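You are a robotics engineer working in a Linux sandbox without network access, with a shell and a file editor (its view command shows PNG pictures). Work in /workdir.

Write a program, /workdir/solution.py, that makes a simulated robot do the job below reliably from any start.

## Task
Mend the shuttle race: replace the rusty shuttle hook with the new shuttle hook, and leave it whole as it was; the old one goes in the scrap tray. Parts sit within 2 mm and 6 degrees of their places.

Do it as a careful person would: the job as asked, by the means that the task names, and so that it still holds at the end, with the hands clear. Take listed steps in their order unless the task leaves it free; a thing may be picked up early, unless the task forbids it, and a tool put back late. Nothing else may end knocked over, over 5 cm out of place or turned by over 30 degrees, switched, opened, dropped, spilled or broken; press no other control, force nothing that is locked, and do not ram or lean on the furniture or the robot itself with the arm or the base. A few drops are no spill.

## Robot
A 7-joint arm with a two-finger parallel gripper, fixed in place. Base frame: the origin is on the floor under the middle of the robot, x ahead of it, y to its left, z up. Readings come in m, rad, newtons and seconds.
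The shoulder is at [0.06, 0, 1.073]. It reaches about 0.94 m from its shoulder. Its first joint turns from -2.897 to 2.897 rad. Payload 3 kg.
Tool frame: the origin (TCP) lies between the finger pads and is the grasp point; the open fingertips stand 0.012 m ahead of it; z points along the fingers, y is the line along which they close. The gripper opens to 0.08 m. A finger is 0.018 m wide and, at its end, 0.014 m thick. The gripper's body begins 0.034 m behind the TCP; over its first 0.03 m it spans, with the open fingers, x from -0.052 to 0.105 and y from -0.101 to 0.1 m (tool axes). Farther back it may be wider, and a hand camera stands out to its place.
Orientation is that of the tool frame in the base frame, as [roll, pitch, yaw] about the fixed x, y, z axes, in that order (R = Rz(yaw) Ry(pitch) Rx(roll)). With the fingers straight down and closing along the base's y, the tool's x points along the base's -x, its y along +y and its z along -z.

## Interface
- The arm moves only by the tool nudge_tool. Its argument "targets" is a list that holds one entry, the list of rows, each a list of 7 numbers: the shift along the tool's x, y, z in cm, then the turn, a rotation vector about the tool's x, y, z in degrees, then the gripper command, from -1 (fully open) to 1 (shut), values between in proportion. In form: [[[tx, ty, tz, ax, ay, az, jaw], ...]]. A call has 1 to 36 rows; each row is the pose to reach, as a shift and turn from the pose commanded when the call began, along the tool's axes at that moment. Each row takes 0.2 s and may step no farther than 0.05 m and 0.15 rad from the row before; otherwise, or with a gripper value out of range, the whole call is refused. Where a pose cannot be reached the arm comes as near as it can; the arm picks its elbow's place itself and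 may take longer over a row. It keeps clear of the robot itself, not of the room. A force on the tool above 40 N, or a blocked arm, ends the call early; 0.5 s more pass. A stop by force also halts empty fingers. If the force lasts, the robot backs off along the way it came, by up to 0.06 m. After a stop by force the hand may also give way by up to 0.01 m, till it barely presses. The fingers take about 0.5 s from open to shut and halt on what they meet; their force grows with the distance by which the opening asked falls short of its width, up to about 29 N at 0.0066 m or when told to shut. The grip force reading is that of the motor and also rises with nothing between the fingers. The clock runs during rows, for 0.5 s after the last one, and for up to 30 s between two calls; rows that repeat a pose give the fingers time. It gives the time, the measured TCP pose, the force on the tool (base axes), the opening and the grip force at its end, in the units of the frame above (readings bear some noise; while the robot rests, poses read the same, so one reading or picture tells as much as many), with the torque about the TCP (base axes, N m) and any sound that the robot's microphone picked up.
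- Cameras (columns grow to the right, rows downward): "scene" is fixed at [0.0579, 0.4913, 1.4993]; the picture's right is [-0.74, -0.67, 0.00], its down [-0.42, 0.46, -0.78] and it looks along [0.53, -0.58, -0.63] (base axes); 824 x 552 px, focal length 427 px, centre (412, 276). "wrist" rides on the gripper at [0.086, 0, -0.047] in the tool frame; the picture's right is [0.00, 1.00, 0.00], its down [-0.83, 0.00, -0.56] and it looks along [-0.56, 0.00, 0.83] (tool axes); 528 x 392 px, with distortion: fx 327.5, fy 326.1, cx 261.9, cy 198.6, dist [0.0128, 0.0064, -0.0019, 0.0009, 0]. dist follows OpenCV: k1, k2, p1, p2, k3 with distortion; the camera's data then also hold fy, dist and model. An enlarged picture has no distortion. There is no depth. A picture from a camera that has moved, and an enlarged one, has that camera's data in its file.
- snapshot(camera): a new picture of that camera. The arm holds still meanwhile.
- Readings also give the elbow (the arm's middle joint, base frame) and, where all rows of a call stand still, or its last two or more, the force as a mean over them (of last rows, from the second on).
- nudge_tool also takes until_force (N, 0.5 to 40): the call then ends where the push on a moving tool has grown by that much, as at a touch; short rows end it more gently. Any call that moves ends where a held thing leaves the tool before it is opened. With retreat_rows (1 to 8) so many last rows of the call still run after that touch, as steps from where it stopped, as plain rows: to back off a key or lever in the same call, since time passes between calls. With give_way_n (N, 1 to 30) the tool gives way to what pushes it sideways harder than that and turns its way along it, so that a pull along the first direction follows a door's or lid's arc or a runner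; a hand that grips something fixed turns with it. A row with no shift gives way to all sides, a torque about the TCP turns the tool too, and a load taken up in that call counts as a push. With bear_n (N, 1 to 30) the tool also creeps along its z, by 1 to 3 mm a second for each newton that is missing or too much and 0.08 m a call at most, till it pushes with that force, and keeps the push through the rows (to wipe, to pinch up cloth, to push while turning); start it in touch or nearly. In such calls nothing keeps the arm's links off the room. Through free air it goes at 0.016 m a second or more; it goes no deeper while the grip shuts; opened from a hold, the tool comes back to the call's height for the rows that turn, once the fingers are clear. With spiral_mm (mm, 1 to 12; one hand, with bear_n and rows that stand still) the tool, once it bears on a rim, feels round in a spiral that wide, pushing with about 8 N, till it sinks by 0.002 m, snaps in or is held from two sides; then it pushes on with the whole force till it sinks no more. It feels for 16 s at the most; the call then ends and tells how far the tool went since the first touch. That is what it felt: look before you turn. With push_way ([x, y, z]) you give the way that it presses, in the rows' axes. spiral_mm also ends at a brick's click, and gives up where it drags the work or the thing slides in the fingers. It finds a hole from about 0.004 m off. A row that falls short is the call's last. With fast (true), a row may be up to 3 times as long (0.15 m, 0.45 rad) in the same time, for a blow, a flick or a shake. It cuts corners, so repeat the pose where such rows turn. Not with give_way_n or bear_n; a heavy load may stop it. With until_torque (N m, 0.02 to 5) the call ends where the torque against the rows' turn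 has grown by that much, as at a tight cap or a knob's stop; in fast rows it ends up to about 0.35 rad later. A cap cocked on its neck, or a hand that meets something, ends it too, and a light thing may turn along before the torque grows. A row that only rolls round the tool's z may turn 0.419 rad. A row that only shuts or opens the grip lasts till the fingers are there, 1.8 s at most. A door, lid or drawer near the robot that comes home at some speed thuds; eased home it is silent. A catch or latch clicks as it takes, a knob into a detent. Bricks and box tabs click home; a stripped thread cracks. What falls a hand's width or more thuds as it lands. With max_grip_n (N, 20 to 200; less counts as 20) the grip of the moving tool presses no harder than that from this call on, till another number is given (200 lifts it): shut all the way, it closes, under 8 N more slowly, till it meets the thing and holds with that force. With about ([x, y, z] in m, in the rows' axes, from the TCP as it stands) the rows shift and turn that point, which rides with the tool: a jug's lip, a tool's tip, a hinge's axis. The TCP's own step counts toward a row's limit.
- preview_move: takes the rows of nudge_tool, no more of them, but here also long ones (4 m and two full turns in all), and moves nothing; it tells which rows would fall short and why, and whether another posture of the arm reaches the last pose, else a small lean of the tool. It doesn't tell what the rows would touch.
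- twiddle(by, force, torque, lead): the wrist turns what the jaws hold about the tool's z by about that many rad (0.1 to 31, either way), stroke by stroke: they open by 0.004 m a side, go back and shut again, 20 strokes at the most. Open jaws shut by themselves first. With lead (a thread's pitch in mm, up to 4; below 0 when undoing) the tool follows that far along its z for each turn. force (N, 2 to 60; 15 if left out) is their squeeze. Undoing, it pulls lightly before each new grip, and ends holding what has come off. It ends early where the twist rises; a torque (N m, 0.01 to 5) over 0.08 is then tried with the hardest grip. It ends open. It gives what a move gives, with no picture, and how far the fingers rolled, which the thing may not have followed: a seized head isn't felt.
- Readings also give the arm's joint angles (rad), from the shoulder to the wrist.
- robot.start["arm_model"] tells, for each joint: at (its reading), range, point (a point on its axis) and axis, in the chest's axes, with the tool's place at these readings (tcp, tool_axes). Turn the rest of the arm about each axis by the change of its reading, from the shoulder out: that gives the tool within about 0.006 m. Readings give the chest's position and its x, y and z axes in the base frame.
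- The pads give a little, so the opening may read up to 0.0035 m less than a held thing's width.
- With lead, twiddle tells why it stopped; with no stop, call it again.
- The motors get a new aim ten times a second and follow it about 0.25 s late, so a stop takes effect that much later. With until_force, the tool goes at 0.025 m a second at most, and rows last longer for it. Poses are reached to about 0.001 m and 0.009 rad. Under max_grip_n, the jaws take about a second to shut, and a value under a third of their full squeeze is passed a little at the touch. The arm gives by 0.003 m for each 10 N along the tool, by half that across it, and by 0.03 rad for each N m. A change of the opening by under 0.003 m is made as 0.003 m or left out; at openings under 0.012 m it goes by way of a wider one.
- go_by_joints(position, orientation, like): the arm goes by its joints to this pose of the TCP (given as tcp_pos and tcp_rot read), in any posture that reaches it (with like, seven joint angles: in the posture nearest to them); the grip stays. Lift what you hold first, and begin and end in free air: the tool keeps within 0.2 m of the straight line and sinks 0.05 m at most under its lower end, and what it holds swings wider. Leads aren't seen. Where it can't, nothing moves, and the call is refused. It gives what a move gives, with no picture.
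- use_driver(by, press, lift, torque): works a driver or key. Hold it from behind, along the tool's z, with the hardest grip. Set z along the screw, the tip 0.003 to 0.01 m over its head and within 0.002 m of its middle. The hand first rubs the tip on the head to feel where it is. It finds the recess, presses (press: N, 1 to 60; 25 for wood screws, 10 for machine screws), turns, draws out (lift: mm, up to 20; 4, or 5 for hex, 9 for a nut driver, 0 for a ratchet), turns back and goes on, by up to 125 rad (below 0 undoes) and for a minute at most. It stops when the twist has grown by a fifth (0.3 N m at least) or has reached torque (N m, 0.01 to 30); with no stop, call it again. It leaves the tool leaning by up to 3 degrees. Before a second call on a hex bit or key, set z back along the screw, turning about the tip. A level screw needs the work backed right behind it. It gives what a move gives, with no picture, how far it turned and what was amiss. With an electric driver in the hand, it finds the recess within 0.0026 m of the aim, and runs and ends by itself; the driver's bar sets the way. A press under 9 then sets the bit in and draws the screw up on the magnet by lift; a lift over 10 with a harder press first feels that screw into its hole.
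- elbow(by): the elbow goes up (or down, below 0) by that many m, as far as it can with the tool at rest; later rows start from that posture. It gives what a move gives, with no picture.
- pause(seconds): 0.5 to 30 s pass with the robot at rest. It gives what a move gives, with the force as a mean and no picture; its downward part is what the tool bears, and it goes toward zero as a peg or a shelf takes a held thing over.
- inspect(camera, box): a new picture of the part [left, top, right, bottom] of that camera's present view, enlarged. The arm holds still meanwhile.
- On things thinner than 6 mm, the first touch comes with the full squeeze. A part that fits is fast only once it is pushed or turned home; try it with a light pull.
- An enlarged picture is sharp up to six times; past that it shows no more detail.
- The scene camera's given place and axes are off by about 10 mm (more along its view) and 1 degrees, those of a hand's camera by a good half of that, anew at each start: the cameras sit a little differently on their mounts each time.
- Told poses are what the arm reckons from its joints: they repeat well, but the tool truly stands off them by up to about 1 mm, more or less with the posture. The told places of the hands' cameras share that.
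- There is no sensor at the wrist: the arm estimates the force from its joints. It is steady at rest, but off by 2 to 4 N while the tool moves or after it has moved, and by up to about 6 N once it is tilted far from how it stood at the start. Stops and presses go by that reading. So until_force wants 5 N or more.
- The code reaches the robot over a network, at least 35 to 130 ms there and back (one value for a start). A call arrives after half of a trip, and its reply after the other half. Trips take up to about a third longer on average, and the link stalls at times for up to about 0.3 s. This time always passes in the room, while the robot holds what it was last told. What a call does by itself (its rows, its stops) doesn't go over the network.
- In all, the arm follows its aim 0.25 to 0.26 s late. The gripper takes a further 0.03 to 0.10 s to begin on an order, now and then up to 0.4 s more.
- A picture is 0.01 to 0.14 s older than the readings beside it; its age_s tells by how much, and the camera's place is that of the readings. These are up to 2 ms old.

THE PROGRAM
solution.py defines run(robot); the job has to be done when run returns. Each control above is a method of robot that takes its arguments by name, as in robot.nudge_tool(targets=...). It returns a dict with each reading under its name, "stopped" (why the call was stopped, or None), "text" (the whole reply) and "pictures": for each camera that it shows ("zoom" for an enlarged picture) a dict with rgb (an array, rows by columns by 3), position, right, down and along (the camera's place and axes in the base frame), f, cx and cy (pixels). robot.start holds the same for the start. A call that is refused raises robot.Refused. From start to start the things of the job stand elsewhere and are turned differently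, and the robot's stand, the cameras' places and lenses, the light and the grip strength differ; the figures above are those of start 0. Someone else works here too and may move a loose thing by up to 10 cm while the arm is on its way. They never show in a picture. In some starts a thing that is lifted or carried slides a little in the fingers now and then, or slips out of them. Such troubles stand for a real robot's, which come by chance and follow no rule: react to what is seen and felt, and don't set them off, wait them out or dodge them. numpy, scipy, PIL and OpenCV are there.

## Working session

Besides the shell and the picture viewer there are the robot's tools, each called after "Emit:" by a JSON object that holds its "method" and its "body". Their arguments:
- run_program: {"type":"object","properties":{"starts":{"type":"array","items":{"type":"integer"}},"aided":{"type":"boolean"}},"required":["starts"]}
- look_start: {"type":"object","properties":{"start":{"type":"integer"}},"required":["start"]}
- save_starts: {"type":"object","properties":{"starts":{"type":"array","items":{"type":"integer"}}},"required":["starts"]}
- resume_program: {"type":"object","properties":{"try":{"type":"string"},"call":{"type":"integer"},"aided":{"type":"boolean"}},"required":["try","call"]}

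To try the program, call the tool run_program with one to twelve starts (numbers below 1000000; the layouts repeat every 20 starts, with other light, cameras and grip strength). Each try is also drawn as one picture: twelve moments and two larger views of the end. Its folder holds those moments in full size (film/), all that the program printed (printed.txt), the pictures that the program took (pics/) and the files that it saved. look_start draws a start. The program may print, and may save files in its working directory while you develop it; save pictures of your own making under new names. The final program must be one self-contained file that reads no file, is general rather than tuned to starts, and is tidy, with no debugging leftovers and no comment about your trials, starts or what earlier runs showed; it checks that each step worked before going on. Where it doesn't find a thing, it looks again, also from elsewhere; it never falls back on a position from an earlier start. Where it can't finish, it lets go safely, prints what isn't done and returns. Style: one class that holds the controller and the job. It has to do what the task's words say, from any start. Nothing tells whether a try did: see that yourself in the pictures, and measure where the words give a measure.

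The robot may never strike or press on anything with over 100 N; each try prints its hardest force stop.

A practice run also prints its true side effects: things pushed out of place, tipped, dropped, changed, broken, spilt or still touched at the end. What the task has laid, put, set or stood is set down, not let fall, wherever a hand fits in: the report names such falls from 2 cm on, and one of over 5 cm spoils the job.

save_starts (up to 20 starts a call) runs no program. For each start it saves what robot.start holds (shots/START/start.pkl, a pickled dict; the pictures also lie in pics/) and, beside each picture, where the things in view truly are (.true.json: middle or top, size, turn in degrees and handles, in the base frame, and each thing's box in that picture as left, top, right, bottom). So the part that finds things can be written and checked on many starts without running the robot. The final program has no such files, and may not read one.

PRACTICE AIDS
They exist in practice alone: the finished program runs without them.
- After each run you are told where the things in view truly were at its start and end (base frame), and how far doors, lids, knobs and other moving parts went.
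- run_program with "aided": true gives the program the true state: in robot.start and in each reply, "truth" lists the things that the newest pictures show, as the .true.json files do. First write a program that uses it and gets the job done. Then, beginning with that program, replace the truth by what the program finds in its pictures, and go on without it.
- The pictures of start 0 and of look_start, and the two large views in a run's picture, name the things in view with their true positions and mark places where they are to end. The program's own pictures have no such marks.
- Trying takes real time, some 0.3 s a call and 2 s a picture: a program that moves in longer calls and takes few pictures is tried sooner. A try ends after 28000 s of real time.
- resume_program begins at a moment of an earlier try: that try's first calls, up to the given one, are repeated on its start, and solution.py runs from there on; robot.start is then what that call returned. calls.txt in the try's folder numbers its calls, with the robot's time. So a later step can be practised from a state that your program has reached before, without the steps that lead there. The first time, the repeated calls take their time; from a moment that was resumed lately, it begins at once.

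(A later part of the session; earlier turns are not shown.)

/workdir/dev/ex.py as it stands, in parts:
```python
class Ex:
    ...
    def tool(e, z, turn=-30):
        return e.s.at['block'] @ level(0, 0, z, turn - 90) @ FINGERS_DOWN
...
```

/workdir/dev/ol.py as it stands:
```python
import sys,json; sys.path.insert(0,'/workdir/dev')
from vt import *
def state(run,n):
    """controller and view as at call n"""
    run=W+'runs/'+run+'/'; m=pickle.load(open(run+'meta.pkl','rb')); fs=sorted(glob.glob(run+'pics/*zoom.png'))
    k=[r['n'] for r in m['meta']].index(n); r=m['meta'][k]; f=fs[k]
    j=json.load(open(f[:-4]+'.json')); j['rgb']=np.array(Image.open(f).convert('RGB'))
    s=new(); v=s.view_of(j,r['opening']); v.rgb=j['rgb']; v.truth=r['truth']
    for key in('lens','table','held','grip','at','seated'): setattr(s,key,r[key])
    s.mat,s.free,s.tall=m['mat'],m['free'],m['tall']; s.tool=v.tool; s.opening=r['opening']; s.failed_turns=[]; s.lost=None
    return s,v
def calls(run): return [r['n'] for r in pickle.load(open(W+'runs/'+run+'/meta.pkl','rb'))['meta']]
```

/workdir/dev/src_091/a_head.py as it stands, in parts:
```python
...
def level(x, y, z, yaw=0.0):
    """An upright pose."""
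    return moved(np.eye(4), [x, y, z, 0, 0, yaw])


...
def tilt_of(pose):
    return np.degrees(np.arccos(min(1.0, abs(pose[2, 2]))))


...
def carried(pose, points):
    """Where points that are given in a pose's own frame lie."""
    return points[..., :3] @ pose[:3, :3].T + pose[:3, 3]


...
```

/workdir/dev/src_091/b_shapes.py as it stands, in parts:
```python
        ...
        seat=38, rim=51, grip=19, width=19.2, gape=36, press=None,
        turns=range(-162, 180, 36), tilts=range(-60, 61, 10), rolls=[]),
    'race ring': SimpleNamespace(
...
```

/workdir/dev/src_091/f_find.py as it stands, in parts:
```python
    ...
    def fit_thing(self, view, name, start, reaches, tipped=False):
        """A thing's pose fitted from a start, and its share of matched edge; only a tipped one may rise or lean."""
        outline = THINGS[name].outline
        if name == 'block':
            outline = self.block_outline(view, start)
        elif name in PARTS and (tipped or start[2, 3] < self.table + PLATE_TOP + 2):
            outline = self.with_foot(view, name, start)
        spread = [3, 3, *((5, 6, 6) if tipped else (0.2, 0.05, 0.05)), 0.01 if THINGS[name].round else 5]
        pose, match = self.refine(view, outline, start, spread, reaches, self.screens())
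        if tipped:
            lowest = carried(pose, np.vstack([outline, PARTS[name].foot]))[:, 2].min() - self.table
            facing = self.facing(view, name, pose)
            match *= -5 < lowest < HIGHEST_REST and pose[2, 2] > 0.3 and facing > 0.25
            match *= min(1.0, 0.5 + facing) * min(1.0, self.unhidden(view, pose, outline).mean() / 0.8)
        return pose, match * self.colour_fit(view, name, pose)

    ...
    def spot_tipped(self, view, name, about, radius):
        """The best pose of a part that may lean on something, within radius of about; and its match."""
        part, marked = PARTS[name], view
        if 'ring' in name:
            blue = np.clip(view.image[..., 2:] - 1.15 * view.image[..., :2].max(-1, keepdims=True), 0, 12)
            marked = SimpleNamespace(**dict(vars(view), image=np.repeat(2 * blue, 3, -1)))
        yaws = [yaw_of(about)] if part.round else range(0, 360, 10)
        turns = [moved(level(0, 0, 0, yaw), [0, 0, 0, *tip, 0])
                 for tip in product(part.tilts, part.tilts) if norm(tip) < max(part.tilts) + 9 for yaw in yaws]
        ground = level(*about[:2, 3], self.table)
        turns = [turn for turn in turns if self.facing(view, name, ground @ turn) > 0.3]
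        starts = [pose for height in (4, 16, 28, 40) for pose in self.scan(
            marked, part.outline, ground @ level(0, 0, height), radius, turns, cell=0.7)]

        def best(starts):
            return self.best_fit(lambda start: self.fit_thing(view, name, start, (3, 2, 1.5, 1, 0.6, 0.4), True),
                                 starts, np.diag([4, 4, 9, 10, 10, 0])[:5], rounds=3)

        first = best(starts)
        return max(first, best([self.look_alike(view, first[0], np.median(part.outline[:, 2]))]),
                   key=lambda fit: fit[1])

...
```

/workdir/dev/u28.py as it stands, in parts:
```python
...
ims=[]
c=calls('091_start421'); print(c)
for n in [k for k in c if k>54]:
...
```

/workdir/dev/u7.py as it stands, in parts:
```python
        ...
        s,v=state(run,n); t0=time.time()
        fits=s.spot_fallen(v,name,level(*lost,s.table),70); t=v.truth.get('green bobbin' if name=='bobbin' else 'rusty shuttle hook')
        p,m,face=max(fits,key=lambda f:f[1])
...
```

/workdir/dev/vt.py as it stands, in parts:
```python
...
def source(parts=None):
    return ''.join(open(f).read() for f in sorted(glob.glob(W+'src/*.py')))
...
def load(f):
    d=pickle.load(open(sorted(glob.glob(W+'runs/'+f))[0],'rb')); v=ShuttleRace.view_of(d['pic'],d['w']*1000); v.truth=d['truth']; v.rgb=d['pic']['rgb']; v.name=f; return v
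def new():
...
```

View /workdir/dev/a.png

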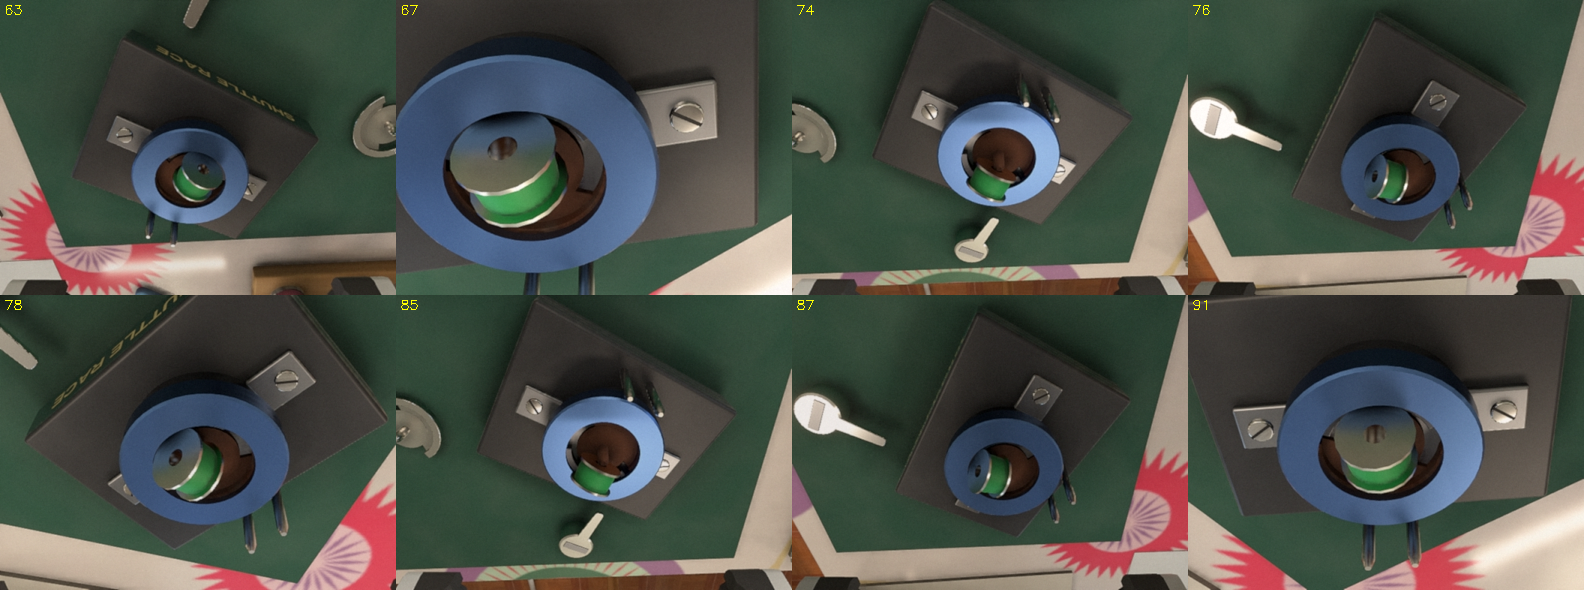

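```bash
cd /workdir/dev; cat > u29.py <<'E'
import vt
src=vt.source().replace("pose[2, 2] > 0.3 and","pose[2, 2] > 0.1 and").replace("turns=range(-162, 180, 36), tilts=range(-60, 61, 10)","turns=range(-162, 180, 36), tilts=range(-75, 76, 15)").replace("for height in (4, 16, 28, 40)","for height in (4, 16, 28, 40, 52)")
from ol import *
import ol
old=ShuttleRace
ns={}; exec(src,ns); New=ns['ShuttleRace']
for run,lo,hi in (('091_start421',54,120),('091_start416',73,160)):
  for n in [k for k in calls(run) if lo<k<hi]:
    s,v=state(run,n)
    if v.tool[2,3]>1000: continue
    t=v.truth.get('green bobbin'); c=1000*np.array(t['centre'])
    r=70 if v.tool[2,3]>885 else 20
    out=[]
    for cls in (old,New):
        s.__class__=cls; t0=time.time()
        p,m=s.spot_tipped(v,'bobbin',level(c[0]+3,c[1]-3,s.table),r)
        out.append('%s t%.0f m%.2f %.0fs'%(np.round(carried(p,np.array([0,0,6.]))-c),tilt_of(p),m,time.time()-t0))
    print(run[-3:],n,r,t['tilt'],' | '.join(out))
E
python3 u29.py
```

```text
421 63 70 75 [-23.  12. -23.] t40 m0.44 2s | [ 1. -1.  2.] t78 m0.75 1s
421 67 20 75 [ 1. -2.  4.] t28 m0.39 1s | [ 0. -1.  1.] t76 m0.80 1s
421 74 70 75 [ 63. -16. -19.] t2 m0.62 2s | [ 63. -16. -19.] t2 m0.61 1s
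421 76 70 75 [-1. -1. -1.] t70 m0.70 2s | [-1. -3.  1.] t75 m0.74 2s
421 78 70 75 [-1. -1.  0.] t71 m0.68 2s | [-1. -2.  1.] t77 m0.84 2s
421 85 70 75 [ 63. -16. -18.] t2 m0.63 2s | [ 64. -16. -19.] t3 m0.62 1s
421 87 70 75 [-1. -1. -0.] t70 m0.71 2s | [-1. -3.  2.] t76 m0.74 1s
421 91 20 75 [ 2. -3.  4.] t46 m0.43 1s | [ 0. -1.  1.] t76 m0.69 1s
421 102 70 75 [ 62. -16. -18.] t2 m0.62 2s | [ 63. -16. -19.] t2 m0.62 1s
421 104 70 75 [-0. -1. -1.] t71 m0.67 2s | [-1. -3.  1.] t75 m0.72 2s
421 106 70 75 [ -8.  37. -36.] t35 m0.43 2s | [-1. -2.  1.] t75 m0.76 2s
421 108 20 75 [ 1. -2.  1.] t16 m0.37 1s | [ 0. -1.  1.] t76 m0.69 1s
421 117 70 75 [-25.  30. -42.] t53 m0.46 2s | [-21.  12. -26.] t16 m0.41 2s
416 80 20 76 [ 8.  2. -9.] t31 m0.36 1s | [ 22.  -1. -41.] t78 m0.42 1s
416 87 70 76 [ 16. -68. -16.] t1 m0.46 2s | [ 16. -68. -16.] t1 m0.46 1s
416 89 70 76 [ 2.  2. -3.] t69 m0.68 2s | [  7.  20. -31.] t58 m0.56 2s
416 91 70 76 [ 14.  28. -37.] t37 m0.33 2s | [-17.  -4.  12.] t36 m0.38 2s
416 98 70 76 [ 16. -67. -15.] t1 m0.45 2s | [ 16. -67. -15.] t1 m0.45 2s
416 100 70 76 [ 2.  2. -2.] t69 m0.67 2s | [ 2.  1. -1.] t69 m0.69 1s
416 102 20 76 [2. 0. 1.] t70 m0.66 1s | [3. 0. 2.] t76 m0.81 1s
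416 105 20 76 [  6.  -1. -31.] t60 m0.49 1s | [  6.  -1. -27.] t61 m0.48 1s
416 112 20 76 [ 9. -1. 11.] t41 m0.44 1s | [12. -1. 12.] t12 m0.46 1s
416 114 20 76 [ 2. -0.  2.] t72 m0.62 1s | [2. 0. 2.] t76 m0.79 1s
416 121 20 76 [ 2. -0.  2.] t72 m0.67 1s | [2. 0. 2.] t76 m0.80 1s
416 128 70 76 [ 13. -67. -16.] t1 m0.46 2s | [ 39.  -1. -40.] t25 m0.45 1s
416 130 70 76 [  4.   8. -13.] t66 m0.64 2s | [ 1. -1.  2.] t76 m0.68 2s
416 132 20 76 [-8. -8.  3.] t33 m0.37 1s | [ 5.  1. -3.] t25 m0.46 1s
416 139 70 76 [ 13. -67. -16.] t1 m0.46 2s | [ 25.   1. -25.] t31 m0.40 1s
416 141 70 76 [  4.   8. -13.] t66 m0.64 2s | [  4.   8. -13.] t66 m0.64 2s
416 143 70 76 [ 4. -6. 10.] t40 m0.58 2s | [ 4. -6. 10.] t40 m0.57 1s
416 150 70 76 [ 38.  -0. -37.] t25 m0.46 2s | [ 38.  -0. -37.] t25 m0.46 1s
416 152 70 76 [1. 0. 0.] t69 m0.66 2s | [ 2.  2. -3.] t69 m0.65 1s
416 154 70 76 [-20.  31. -35.] t33 m0.49 2s | [ 2. -0.  2.] t77 m0.80 2s
416 156 20 76 [ 3. -0.  1.] t67 m0.75 1s | [ 3. -0.  1.] t67 m0.75 1s
```

```bash
cd /workdir; ls; ls dev | head -100; grep -n "tilts=range" src/*.py; grep -n "pose\[2, 2\] > 0.3" src/*.py; grep -n "(4, 16, 28, 40)" src/*.py; cat dev/mk.sh; cat dev/e28.py; cat dev/ed.py
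```

```text
dev
pics
runs
shots
solution.py
src
start0
a.png
b.png
c1.py
c2.py
cal17.pkl
cal17b.pkl
cal5002.pkl
drop.py
e0.py
e1.py
e10.py
e11.py
e12.py
e13.py
e14.py
e15.py
e16.py
e17.py
e18.py
e19.py
e2.py
e20.py
e21.py
e22.py
e23.py
e24.py
e25.py
e26.py
e27.py
e28.py
e3.py
e4.py
e5.py
e6.py
e7.py
e8.py
e9.py
ed.py
ex.py
g1.py
g2.py
g3.py
g4.py
g5.py
g6.py
g7.py
g8.py
g9.py
geo.py
lib0.py
m.png
m1.py
m2.py
m3.py
m4.py
m5.py
mk.sh
mont.py
ol.py
ov.py
ov0.jpg
ov1.jpg
ov2.jpg
ov3.jpg
ov4.jpg
par3.pkl
par7.pkl
q.py
res.py
rows.pkl
show.py
src_039
src_045
src_056
src_059
src_060
src_069
src_085
src_091
stress.py
sum.py
t1.py
t10.py
t11.py
t12.py
t13.py
t14.py
t15.py
t16.py
t17.py
t2.py
t20.py
t21.py
t22.py
t23.py
t24.py
t25.py
t3.py
t4.py
t5.py
src/b_shapes.py:76:        turns=(12, -12, 36, -36, 168, -168, 144, -144), tilts=range(-30, 31, 15), rolls=[]),
src/b_shapes.py:80:        turns=range(-162, 180, 36), tilts=range(-60, 61, 10), rolls=[]),
src/b_shapes.py:84:        turns=range(-170, 180, 20), tilts=range(-60, 61, 10), rolls=[]),
src/b_shapes.py:88:        turns=range(-180, 180, 10), tilts=range(-30, 31, 15), rolls=[]),
src/f_find.py:61:            match *= -5 < lowest < HIGHEST_REST and pose[2, 2] > 0.3 and facing > 0.25
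src/f_find.py:86:        starts = [pose for height in (4, 16, 28, 40) for pose in self.scan(
#!/bin/bash
cd /workdir; cat src/*.py > solution.py; for f in "$@"; do cat dev/$f.py >> solution.py; done; python3 -c "import runpy; runpy.run_path('solution.py')" && wc -l solution.py

def run(robot):
    s = resumed(robot, '086_start414/state50.pkl'); name = 'bobbin'
    try:
        s.at[name] = s.upright(s.tool, 62); s.seated.remove(name)
        s.recover(name)
        for k in (1, 2): s.bring(*STEPS[k])
        s.withdraw()
    except Exception: s.log(traceback.format_exc()); _print(traceback.format_exc()[-200:])
    pickle.dump(dict(meta=s.meta, mat=s.mat, free=s.free, tall=s.tall, lens=s.lens, table=s.table), open('meta.pkl', 'wb'))
def sub(f, a, b):
    f = '/workdir/' + {'A': 'src/a_head.py', 'B': 'src/b_shapes.py', 'C': 'src/c_vision.py', 'D': 'src/d_map.py', 'E': 'src/e_arm.py', 'F': 'src/f_find.py', 'G': 'src/g_job.py', 'T': 'dev/tail.py'}[f]
    s = open(f).read(); assert s.count(a) == 1, (f, a, s.count(a)); open(f, 'w').write(s.replace(a, b))
def between(f, a, b, new):
    f = '/workdir/' + {'A': 'src/a_head.py', 'B': 'src/b_shapes.py', 'C': 'src/c_vision.py', 'D': 'src/d_map.py', 'E': 'src/e_arm.py', 'F': 'src/f_find.py', 'G': 'src/g_job.py', 'T': 'dev/tail.py'}[f]
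    s = open(f).read(); assert s.count(a) == 1, (f, a, s.count(a)); i = s.index(a); j = s.index(b, i + 1) if b else len(s); open(f, 'w').write(s[:i] + new + s[j:])
A, B, C, D, E, F, G, T = 'ABCDEFGT'
```

```bash
cd /workdir; cat src/a_head.py src/b_shapes.py
```

```text
"""Mend the shuttle race: strip it, scrap the rusty hook, fit the new one and rebuild it.

Lengths are in mm and angles in degrees. A pose is a 4 x 4 matrix. A part's own frame has
its origin on the part's axis, at its underside. An outline is an array of edge points,
each row a position and the direction of the edge there.
"""
from itertools import cycle, product
from types import SimpleNamespace

import cv2
import numpy as np
from numpy.linalg import inv, norm
from scipy.spatial.transform import Rotation


def moved(start, change):
    """A pose shifted by change[:3] and turned about its origin by the vector change[3:]."""
    result = start.copy()
    result[:3, 3] += change[:3]
    result[:3, :3] = cv2.Rodrigues(np.radians(np.array(change[3:], float)))[0] @ start[:3, :3]
    return result


def level(x, y, z, yaw=0.0):
    """An upright pose."""
    return moved(np.eye(4), [x, y, z, 0, 0, yaw])


def yaw_of(pose):
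    return np.degrees(np.arctan2(pose[1, 0], pose[0, 0]))


def tilt_of(pose):
    return np.degrees(np.arccos(min(1.0, abs(pose[2, 2]))))


def wrap(angle):
    return (angle + 180) % 360 - 180


def carried(pose, points):
    """Where points that are given in a pose's own frame lie."""
    return points[..., :3] @ pose[:3, :3].T + pose[:3, 3]


def polar(radius, angle, z):
    return radius * np.cos(np.radians(angle)), radius * np.sin(np.radians(angle)), z


def arc(radius, z, first=0, last=360, at=(0, 0), pitch=1.5):
    """The outline of a level arc, with a point every pitch."""
    count = max(8, int(radius * np.radians(last - first) / pitch))
    t = np.radians(first + (last - first) * (np.arange(count) + 0.5) / count)
    return np.column_stack([at[0] + radius * np.cos(t), at[1] + radius * np.sin(t), z + 0 * t,
                            -np.sin(t), np.cos(t), 0 * t])


def line(a, b, pitch=1.0):
    """The outline of a straight edge, with a point every pitch."""
    span = np.subtract(b, a, dtype=float)
    count = max(2, int(norm(span) / pitch))
    t = (np.arange(count)[:, None] + 0.5) / count
    return np.hstack([a + t * span, np.tile(span / norm(span), (count, 1))])


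def placed(pose, outline):
    """An outline that is given in a pose's own frame, as it lies."""
    return np.hstack([carried(pose, outline), outline[:, 3:] @ pose[:3, :3].T])


def mirrored(*pieces):
    """Outline pieces together with their mirror images across x = 0."""
    half = np.vstack(pieces)
    return np.vstack([half, half * [-1, 1, 1, -1, 1, 1]])


# The shapes of the things. The block is a plate with two lugs, two posts and the cup of the race.
PLATE = mirrored(line((54.7, -40, 23.5), (54.7, 40, 23.5), 4), line((28, 41.7, 23.5), (52, 41.7, 23.5), 4),
                 line((0, -41.7, 23.5), (52, -41.7, 23.5), 4))
BLOCK = np.vstack([PLATE, mirrored(
    line((44.3, -7, 26.6), (44.3, 7, 26.6)), line((33, 7.85, 26.6), (43, 7.85, 26.6)),
    line((33, -7.85, 26.6), (43, -7.85, 26.6)), arc(3.9, 28.3, at=(37, 0), pitch=1), arc(0.9, 55.3, at=(7, 33.4)))])
PLATE_BULK = np.array(list(product(np.linspace(-55, 55, 12), np.linspace(-42.5, 42.5, 10), (8, 16, 24))))
POSTS = mirrored(line((7, 33.4, 24), (7, 33.4, 57), 3))
CUP = arc(21.7, 41)
RING = np.vstack([arc(28, 10, pitch=3), arc(28.8, 9, pitch=3), arc(17.35, 10)])
BOBBIN = np.vstack([arc(10.2, 12, pitch=1), arc(2.9, 12, pitch=0.7)])
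CASE = np.vstack([arc(11.2, 15.1, 112, 428), arc(12.25, 14, 112, 428), mirrored(
    line((3.95, 11.5, 14.7), (2.85, 35, 14.7)), line((0, 37.2, 14.7), (1.5, 37.2, 14.7)),
    line((9, -2, 15.9), (9, 2, 15.9)), line((0, 2.6, 15.9), (8, 2.6, 15.9)), line((0, -2.6, 15.9), (8, -2.6, 15.9)))])
HOOK = np.vstack([arc(20.8, 5, -10, 183), arc(16.55, 5, -10, 171, pitch=3), arc(12.35, 2.8, 142, 348, pitch=1),
                  line(polar(16.55, -12, 5), polar(20.8, -12, 5), 0.5),
                  line(polar(16.55, 172, 5), polar(20.9, 193, 5), 0.7),
                  line(polar(12.35, -6.4, 2.8), polar(16.5, -11.6, 2.8), 0.7),
                  line(polar(12.35, 134, 2.8), polar(16.5, 139, 2.8), 0.7), arc(1.1, 15)])
# Upside down, the hook rests on its pin and its rim. The side by which each part is righted lies toward -y.
ON_PIN = moved(np.diag([-1.0, 1, -1, 1]), [0, 0, 14.3, -26.4, -5.5, 0])
HOOK_BELOW = placed(ON_PIN, HOOK[HOOK[:, 2] < 6] * [1, 1, 0, 1, 1, 1])
RING_BELOW = np.vstack([arc(28.8, 10, pitch=3), arc(26.7, 10, pitch=3), arc(17.35, 3)])
CASE_BELOW = np.vstack([arc(12.25, 15.9), arc(11, 15.9), mirrored(
    line((3.5, -21, 2.6), (2.85, -35, 2.6)), line((0, -37.2, 2.6), (1.5, -37.2, 2.6)))])
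ON_SIDE = moved(np.eye(4), [0, 6, 10.2, 90, 0, 0])
BOBBIN_SIDE = np.vstack([*(placed(ON_SIDE, arc(10.2, z, 20, 160, pitch=1)) for z in (0, 1.2, 10.8, 12)),
                         mirrored(line((8.6, -3.5, 10.5), (8.6, 3.5, 10.5), 0.4))])
TRAY = mirrored(line((42.5, -30, 19), (42.5, 30, 19), 3), line((0, 37.5, 19), (35, 37.5, 19), 3),
                line((0, -37.5, 19), (35, -37.5, 19), 3), line((39.5, -30, 19), (39.5, 30, 19), 3),
                line((0, 34.5, 19), (35, 34.5, 19), 3), line((0, -34.5, 19), (35, -34.5, 19), 3))
TRAY_CORNERS = np.array(list(product((-42.5, -38, 38, 42.5), (-37.5, -33, 33, 37.5), [19])))

# The robot: the camera's nominal pose on the hand, a finger pad's front face, the hand's bulk and the camera mast.
MOUNT = np.eye(4)
MOUNT[:3, :3] = Rotation.from_euler('xyz', [-34.2, 0, 90], degrees=True).as_matrix()
MOUNT[:3, 3] = 85.6, -0.2, -47.3
PAD = np.vstack([line((9.4, -4.4, 0), (9.4, 7.6, 0), 0.5), line((2, -6, 0), (7, -6, 0)),
                 line((2, 9.35, 0), (12, 9.35, 0))])
PAD_FACE = np.array([[0, 0, 1, 9], [1, 0, 0, 0], [0, 1, 0, 0], [0, 0, 0, 1.0]])
FINGERS_DOWN = np.diag([1.0, -1, -1, 1])
SHOULDER = np.array([60, 0, 1073.0])
HAND_BOXES = np.array([[[-22, -101, -60], [22, 101, -34]], [[-32, -102, -110], [32, 102, -55]],
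                       [[-52, -17, -110], [-22, 17, -37]], [[22, -16, -100], [105, 16, -34]],
                       [[-60, -60, -260], [60, 60, -110]]], float)
MAST = np.array([-160, 172.0])
# The way over the mast: bearing, reach and height from the shoulder, lean of the hand, joint angles.
OVER_MAST = ((175, 520, 150, 0, (1.85, -0.4, 1.0, 1.9, 0.35, 1.4, 0.3)),
             (160, 340, 740, 80, (2.8, -0.5, 0, 1.2, 0, 1, 0)),
             (80, 340, 740, 80, (1.4, -0.5, 0, 1.2, 0, 1, 0)),
             (80, 520, 60, 0, (1.4, 0, 0, 2, 0, 1.1, 0)))

BENCH_HEIGHT = 780.0  # A first guess; the survey measures it.
CARRY_HEIGHT = 62.0  # A part's underside clears the posts.
TRAY_FLOOR = 4.0
PLATE_TOP, PLATE_HALF = 24.0, (55.0, 42.5)
HIGHEST_REST = 56.0  # Nothing that a part can fall on stands higher.
TIPPED = 4.0  # A part that tilts by more leans on something.
STEEPEST_GRASP = 50.0
# The leans and shifts of the fingers that are open to a part that is tipped or hemmed in.
AWKWARD_HOLDS = [*product(range(-45, 46, 15), [0]), *product([0], (-6, -3, 3, 6))]
HOOK_AIM = -0.7  # The hook has more play toward the driver than toward the wall of the race.
# Places from which the mat is looked over: ahead of its middle and to the side, as seen from the shoulder.
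VIEWPOINTS = ((-95, 0), (-135, -30), (-135, 30), (-45, 0), (-185, 0), (-10, -60), (-160, 70), (-10, 60), (-160, -70))

# seat: height in the race; rim: height at which the part lands when it misses the seat;
# grip: height of the TCP on the part; width and gape: finger opening on it and before taking it;
# turns: hand headings, from the part's -y, that meet a flat and miss the horn; foot: its lower edge;
# press: for a snap fit, the finger opening and the height on the part at which it is pushed home;
# patch: where its colour shows; tilts: how it may lean after a fall;
# rolls: for a part that lies upside down or on its side, the hand's poses to right it.
PARTS = {
    'bobbin case': SimpleNamespace(
        outline=CASE, foot=arc(12.25, 0.5), patch=None, round=False,
        seat=38, rim=51, grip=19, width=23.8, gape=40, press=(8, 15.9),
        turns=(12, -12, 36, -36, 168, -168, 144, -144), tilts=range(-30, 31, 15), rolls=[]),
    'bobbin': SimpleNamespace(
        outline=BOBBIN, foot=arc(10.2, 0.5), patch=np.vstack([arc(9.3, z) for z in (1.5, 5, 8)]), round=True,
        seat=38, rim=51, grip=19, width=19.2, gape=36, press=None,
        turns=range(-162, 180, 36), tilts=range(-60, 61, 10), rolls=[]),
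    'race ring': SimpleNamespace(
        outline=RING, foot=arc(28.8, 0.3, pitch=3), patch=arc(23, 10), round=True,
        seat=34, rim=41, grip=13.5, width=56.8, gape=74, press=(38, 10),
        turns=range(-170, 180, 20), tilts=range(-60, 61, 10), rolls=[]),
    'new hook': SimpleNamespace(
        outline=HOOK, foot=np.vstack([arc(12.35, 0.3, 150, 340), arc(20.8, 0.3, -10, 183)]), patch=arc(8, 2.8),
        round=False, seat=36, rim=41, grip=19, width=3.6, gape=18, press=None,
        turns=range(-180, 180, 10), tilts=range(-30, 31, 15), rolls=[]),
}


def add_upturned(name, rolls, **changes):
    """Enter the shape that a part has upside down. Each roll is a shift toward -y, a height and a lean."""
    poses = [level(0, -shift, height, -90) @ moved(FINGERS_DOWN, [0, 0, 0, 0, -lean, 0])
             for shift, height, lean in rolls]
    PARTS['upturned ' + name] = SimpleNamespace(**dict(vars(PARTS[name]), rolls=poses, **changes))


def faces(name):
    """The names of a part's shapes, whichever way up it lies."""
    return [other for other in PARTS if other.removeprefix('upturned ') == name.removeprefix('upturned ')]


add_upturned('bobbin case', [(4, 20, -26), (-10, 21, 52), (0, 19, -26), (-7, 14, 44)],
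             outline=CASE_BELOW, turns=range(-180, 180, 12))
add_upturned('bobbin', [(0, 16, -24), (-5, 17, 56)],
             outline=BOBBIN_SIDE, foot=arc(0.1, 0), patch=placed(ON_SIDE, arc(8.6, 6, 0, 180)), round=False,
             grip=16, turns=(0, 180), tilts=())
add_upturned('race ring', [(5, 15.2, -24), (-10, 34, 64), (0, 35, -34), (-6, 14, 44)],
             outline=RING_BELOW, patch=arc(22, 3), tilts=())
add_upturned('new hook', [(3, 20, -26), (-9, 25, 56), (0, 26, -29), (-5, 14, 44)],
             outline=HOOK_BELOW, foot=placed(ON_PIN, arc(20.8, 5, -10, 183)), patch=placed(ON_PIN, arc(8, 0)),
             width=41, gape=56, turns=(0, 12, -12, 180, 168, -168))
PARTS['rusty hook'], PARTS['upturned rusty hook'] = PARTS['new hook'], PARTS['upturned new hook']
AXES = {'upturned bobbin': ON_SIDE[:3, 2], 'upturned new hook': -ON_PIN[:3, 2], 'upturned rusty hook': -ON_PIN[:3, 2]}
THINGS = dict(PARTS, block=SimpleNamespace(outline=BLOCK, patch=None, round=False),
              tray=SimpleNamespace(outline=TRAY, patch=TRAY, round=False))
STEPS = [('bobbin case', 'mat'), ('bobbin', 'mat'), ('race ring', 'mat'), ('rusty hook', 'tray'),
         ('new hook', 'race'), ('race ring', 'race'), ('bobbin', 'race'), ('bobbin case', 'race')]
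```

```bash
cd /workdir; cat src/c_vision.py src/d_map.py
```

```text
class ShuttleRace:
    """The controller and the job. A step that goes wrong raises RuntimeError and is tried again."""

    def __init__(self, robot):
        self.robot = robot
        self.troubles = (RuntimeError, ValueError, cv2.error, robot.Refused)
        self.lens, self.bias = inv(MOUNT), np.zeros(3)  # From tool to camera axes; from read to pictured tool place.
        self.table, self.mat = BENCH_HEIGHT, None
        self.free, self.tall = None, np.zeros((0, 3))  # A chart of the mat, and points of the tall things round it.
        self.at = {}  # The pose in which each thing was last seen or left.
        self.lost = None  # Where a missing part was last known to be.
        self.seated = ['rusty hook', 'race ring', 'bobbin', 'bobbin case']
        self.held, self.grip = None, None  # The part in the hand, and its pose in tool axes.
        self.turn, self.failed_turns = 0, []
        self.jaw, self.snapped = -1.0, False
        self.viewpoints = cycle(VIEWPOINTS)
        self.read(robot.start)

    # Pictures

    @staticmethod
    def view_of(picture, opening=80.0):
        """A smoothed picture with its lens data, and the tool's pose and opening when it was taken."""
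        camera = np.eye(4)
        axes = np.column_stack([picture['right'], picture['down'], picture['along']])
        camera[:3, :3] = Rotation.from_matrix(axes).as_matrix()
        camera[:3, 3] = 1000 * np.asarray(picture['position'])
        return SimpleNamespace(
            image=cv2.GaussianBlur(picture['rgb'].astype('f4'), (0, 0), 0.9), f=picture['f'],
            centre=np.array([picture['cx'], picture['cy']]) - 0.5, tool=camera @ inv(MOUNT), opening=opening)

    def to_camera(self, view, pose):
        return self.lens @ inv(view.tool) @ pose

    @staticmethod
    def pixels(view, to_camera, points):
        seen = carried(to_camera, points)
        return view.centre + view.f * seen[..., :2] / np.maximum(seen[..., 2:], 1.0)

    @staticmethod
    def sample(view, pixels):
        return cv2.remap(view.image, pixels.astype('f4'), None, cv2.INTER_LINEAR,
                         borderMode=cv2.BORDER_REPLICATE)

    @staticmethod
    def inside(view, pixels, margin=3):
        return ((pixels > margin) & (pixels < np.array(view.image.shape[1::-1]) - 1 - margin)).all(-1)

    @staticmethod
    def finger_boxes(opening):
        """The fingers as boxes in tool axes, each a low and a high corner."""
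        half = opening / 2
        right = np.array([[[-9, half, -10], [9, half + 14, 9]], [[-7, half, 9], [7, half + 13, 12]],
                          [[-11, half, -40], [11, half + 26, -8]]])
        left = right.copy()
        left[:, :, 1] = -right[:, ::-1, 1]
        return np.vstack([right, left])

    def unhidden(self, view, pose, points, screens=()):
        """Which points show in the view, with neither a finger nor a screen (a box in tool axes) before them."""
        eye = inv(self.lens)[:3, 3]
        rays = carried(inv(view.tool) @ pose, points) - eye + 1e-6
        free = self.inside(view, self.pixels(view, self.to_camera(view, pose), points))
        for low, high in [*self.finger_boxes(view.opening), *screens]:
            a, b = (low - 0.5 - eye) / rays, (high + 0.5 - eye) / rays
            free &= np.minimum(a, b).max(-1) > np.minimum(np.maximum(a, b).min(-1), 1.0)
        return free

    def edges(self, view, to_camera, outline, reach):
        """The picture's edges next to an outline, within reach mm: places, normals and weights."""
        at = self.pixels(view, to_camera, outline)
        along = self.pixels(view, to_camera, outline[:, :3] + 0.1 * outline[:, 3:]) - at
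        along /= norm(along, axis=1, keepdims=True) + 1e-9
        normal = along[:, ::-1] * [-1, 1]
        span = max(2.0, reach * view.f / carried(to_camera, outline)[:, 2].mean())
        steps = np.arange(-np.ceil(span) - 1.5, np.ceil(span) + 1.6, 0.5)
        across = at[:, None] + normal[:, None] * steps[:, None]
        profile = sum(self.sample(view, across + k * along[:, None]) for k in (-1.5, 0, 1.5)) / 3
        slope = norm(profile[:, 2:] - profile[:, :-2], axis=-1)
        before, here, after, steps = slope[:, :-2], slope[:, 1:-1], slope[:, 2:], steps[2:-2]
        merit = (here >= before) * (here >= after) * here / (here + 10) * np.exp(-(steps / span) ** 2)
        best = np.arange(len(at)), merit.argmax(1)
        bend = np.minimum(before[best] - 2 * here[best] + after[best], -1e-6)
        offset = steps[best[1]] + np.clip(0.25 * (before[best] - after[best]) / bend, -0.5, 0.5)
        weight = (merit[best] > 0) * self.inside(view, at) * here[best] ** 2 / (here[best] ** 2 + 16)
        return at + normal * offset[:, None], normal, weight, span

    def align(self, sights, spread, reaches, guess=0.0):
        """Fit changes, of about the given spread, that lay outlines on the edges in their pictures.

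        sights(change) lists (view, to_camera, outline). Gives the change and each sight's share of matched edge.
        """
        spread = np.array(spread, float)
        change = guess + np.zeros(len(spread))
        for reach in reaches:
            found = [self.edges(*sight, reach) for sight in sights(change)]
            weight = np.concatenate([edge[2] for edge in found])
            width = np.concatenate([np.full(len(edge[2]), max(0.6, edge[3] / 4)) for edge in found])

            def misfit(trial):
                return np.concatenate([((self.pixels(*sight) - edge[0]) * edge[1]).sum(1)
                                       for sight, edge in zip(sights(trial), found)])

            error = misfit(change)
            slope = np.column_stack([(misfit(change + 0.01 * unit) - error) / 0.01 for unit in np.eye(len(change))])
            step = 0 * change
            for _ in range(6):
                trust = weight / (1 + ((error + slope @ step) / width) ** 2) / width ** 2 / 4
                step = np.linalg.solve(slope.T * trust @ slope + np.diag(spread ** -2),
                                       -slope.T @ (trust * error) - change / spread ** 2)
            change = change + step
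        matched = weight * np.exp(-(misfit(change) / 1.2) ** 2)
        ends = np.cumsum([len(edge[2]) for edge in found])[:-1]
        return change, [part.mean() for part in np.split(matched, ends)]

    def flat(self, view, pose, half, cell):
        """The view laid out on the x-y plane of a pose, and where it really shows that plane."""
        axis = np.arange(-half, half + cell / 2, cell)
        points = np.stack([*np.meshgrid(axis, axis), np.zeros((len(axis), len(axis)))], -1)
        pixels = self.pixels(view, self.to_camera(view, pose), points)
        return self.sample(view, pixels), self.inside(view, pixels), points

    def scan(self, view, outline, about, radius, turns=(np.eye(4),), count=3, cell=0.4):
        """The poses in the plane of about, within radius of it and turned so, that fit an outline to the view best."""
        height = np.median(outline[:, 2])
        outline = outline - [0, 0, height, 0, 0, 0]
        plane = about @ level(0, 0, height)
        eye = inv(self.to_camera(view, plane))[:3, 3]
        cell = max(cell, 0.8 * norm(eye) / view.f, radius / 150)
        casts = [turn[:2, :3].T - np.outer(turn[2, :3], eye[:2] / eye[2]) for turn in turns]
        size = int(max(norm(outline[:, :3] @ cast, axis=1).max() for cast in casts) / cell) + 2
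        image, shown, points = self.flat(view, plane, radius + size * cell, cell)
        gradient = cv2.Sobel(image, -1, 1, 0) + 1j * cv2.Sobel(image, -1, 0, 1)
        field = shown * (gradient ** 2).sum(-1) / ((abs(gradient) ** 2).sum(-1) + 30 ** 2)
        field = cv2.GaussianBlur(np.dstack([field.real, field.imag]).astype('f4'), (0, 0), 0.7)
        best, which = -1.0, 0
        for index, cast in enumerate(casts):
            column, row = np.rint(outline[:, :3] @ cast / cell).astype(int).T + size
            double = 2 * np.arctan2(*(outline[:, 3:] @ cast).T[::-1])
            template = np.zeros((2 * size + 1, 2 * size + 1, 2), 'f4')
            np.add.at(template, (row, column), -np.column_stack([np.cos(double), np.sin(double)]) / len(row))
            score = cv2.matchTemplate(field, template, cv2.TM_CCORR)
            best, which = np.maximum(best, score), np.where(score > best, index, which)
        points = points[size:-size, size:-size]
        poses = []
        for _ in range(count):
            peak = np.unravel_index(best.argmax(), best.shape)
            poses.append(plane @ level(*points[peak]) @ turns[which[peak]] @ level(0, 0, -height))
            best[norm(points - points[peak], axis=-1) < max(2.0, radius / 20)] = -1
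        return poses

    def refine(self, view, outline, pose, spread, reaches=(1.5, 0.8, 0.5, 0.3, 0.3), screens=(), axes=np.eye(4)):
        """A pose fitted to one view, and its share of matched edge. The spread counts along axes."""
        shown = self.unhidden(view, pose, outline, screens)
        if shown.mean() < 0.2:
            return pose, 0.0
        start, to_camera = inv(axes) @ pose, self.to_camera(view, axes)
        change, (match,) = self.align(lambda d: [(view, to_camera @ moved(start, d), outline[shown])], spread, reaches)
        return axes @ moved(start, change), match

    @staticmethod
    def best_fit(fit, starts, steps=((0.9, 0, 0, 0, 0, 0), (0, 0.9, 0, 0, 0, 0)), rounds=1):
        """The best result of fit(start), over the starts and over steps to either side from the best of them."""
        best = max(map(fit, starts), key=lambda result: result[1])
        for _ in range(rounds):
            nearby = [fit(best[0] @ moved(np.eye(4), sign * np.array(step))) for step in steps for sign in (1, -1)]
            best = max([best, *nearby], key=lambda result: result[1])
        return best

    @staticmethod
    def pad_outline(opening):
        return mirrored(PAD + [opening / 2, 0, 0, 0, 0, 0])

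    def tall_things(self, views, table):
        """Points of whatever stands more than 30 mm over the table, by stereo between the views."""
        first = views[0]
        rows, columns = np.indices(first.image.shape[:2])
        to_base = inv(self.to_camera(first, np.eye(4)))
        pixels = np.dstack([columns, rows])
        rays = np.dstack([(pixels - first.centre) / first.f, np.ones(rows.shape)]) @ to_base[:3, :3].T
        eye = to_base[:3, 3]
        details = [SimpleNamespace(image=view.image - cv2.GaussianBlur(view.image, (0, 0), 4)) for view in views]
        heights = np.array([-1e5, -1000, 0, 300, 500, 600, 660, 700, *(table + np.arange(-50, 200, 6.0))])
        costs = []
        for z in heights:
            points = eye + rays * ((z - eye[2]) / np.minimum(rays[..., 2:], -0.05))
            cost = 0
            for view, detail in zip(views[1:], details[1:]):
                there = self.pixels(view, self.to_camera(view, np.eye(4)), points)
                gap = abs(self.sample(detail, there) - details[0].image).mean(-1)
                cost = cost + cv2.blur(np.where(self.inside(view, there), gap, 4).astype('f4'), (7, 7))
            costs.append(cost / (len(views) - 1))
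        costs = np.array(costs)
        z, best, low = heights[costs.argmin(0)], costs.min(0), costs[heights < table + 20].min(0)
        sure = (z > table + 30) & (low > 2.2 * best + 1)
        sure &= abs(z - cv2.medianBlur(z.astype('f4'), 5)) < 7
        sure = cv2.morphologyEx(sure.astype('u1'), cv2.MORPH_OPEN, np.ones((3, 3), 'u1')) > 0
        points = (eye + rays * ((z - eye[2]) / np.minimum(rays[..., 2], -0.05))[..., None])[sure]
        cells, counts = np.unique(np.rint(points / 6), axis=0, return_counts=True)
        return 6 * cells[counts >= 4]

    @staticmethod
    def is_green(colours):
        hue, saturation, value = np.moveaxis(cv2.cvtColor(colours / np.float32(255), cv2.COLOR_RGB2HSV), -1, 0)
        return (hue > 104) & (hue < 184) & (saturation > 0.2) & (value < 0.6)

    @staticmethod
    def is_rusty(colours):
        red, green, blue = np.moveaxis(colours, -1, 0)
        return (red > 1.25 * green) & (green - blue > 0.2 * (red - blue))
```

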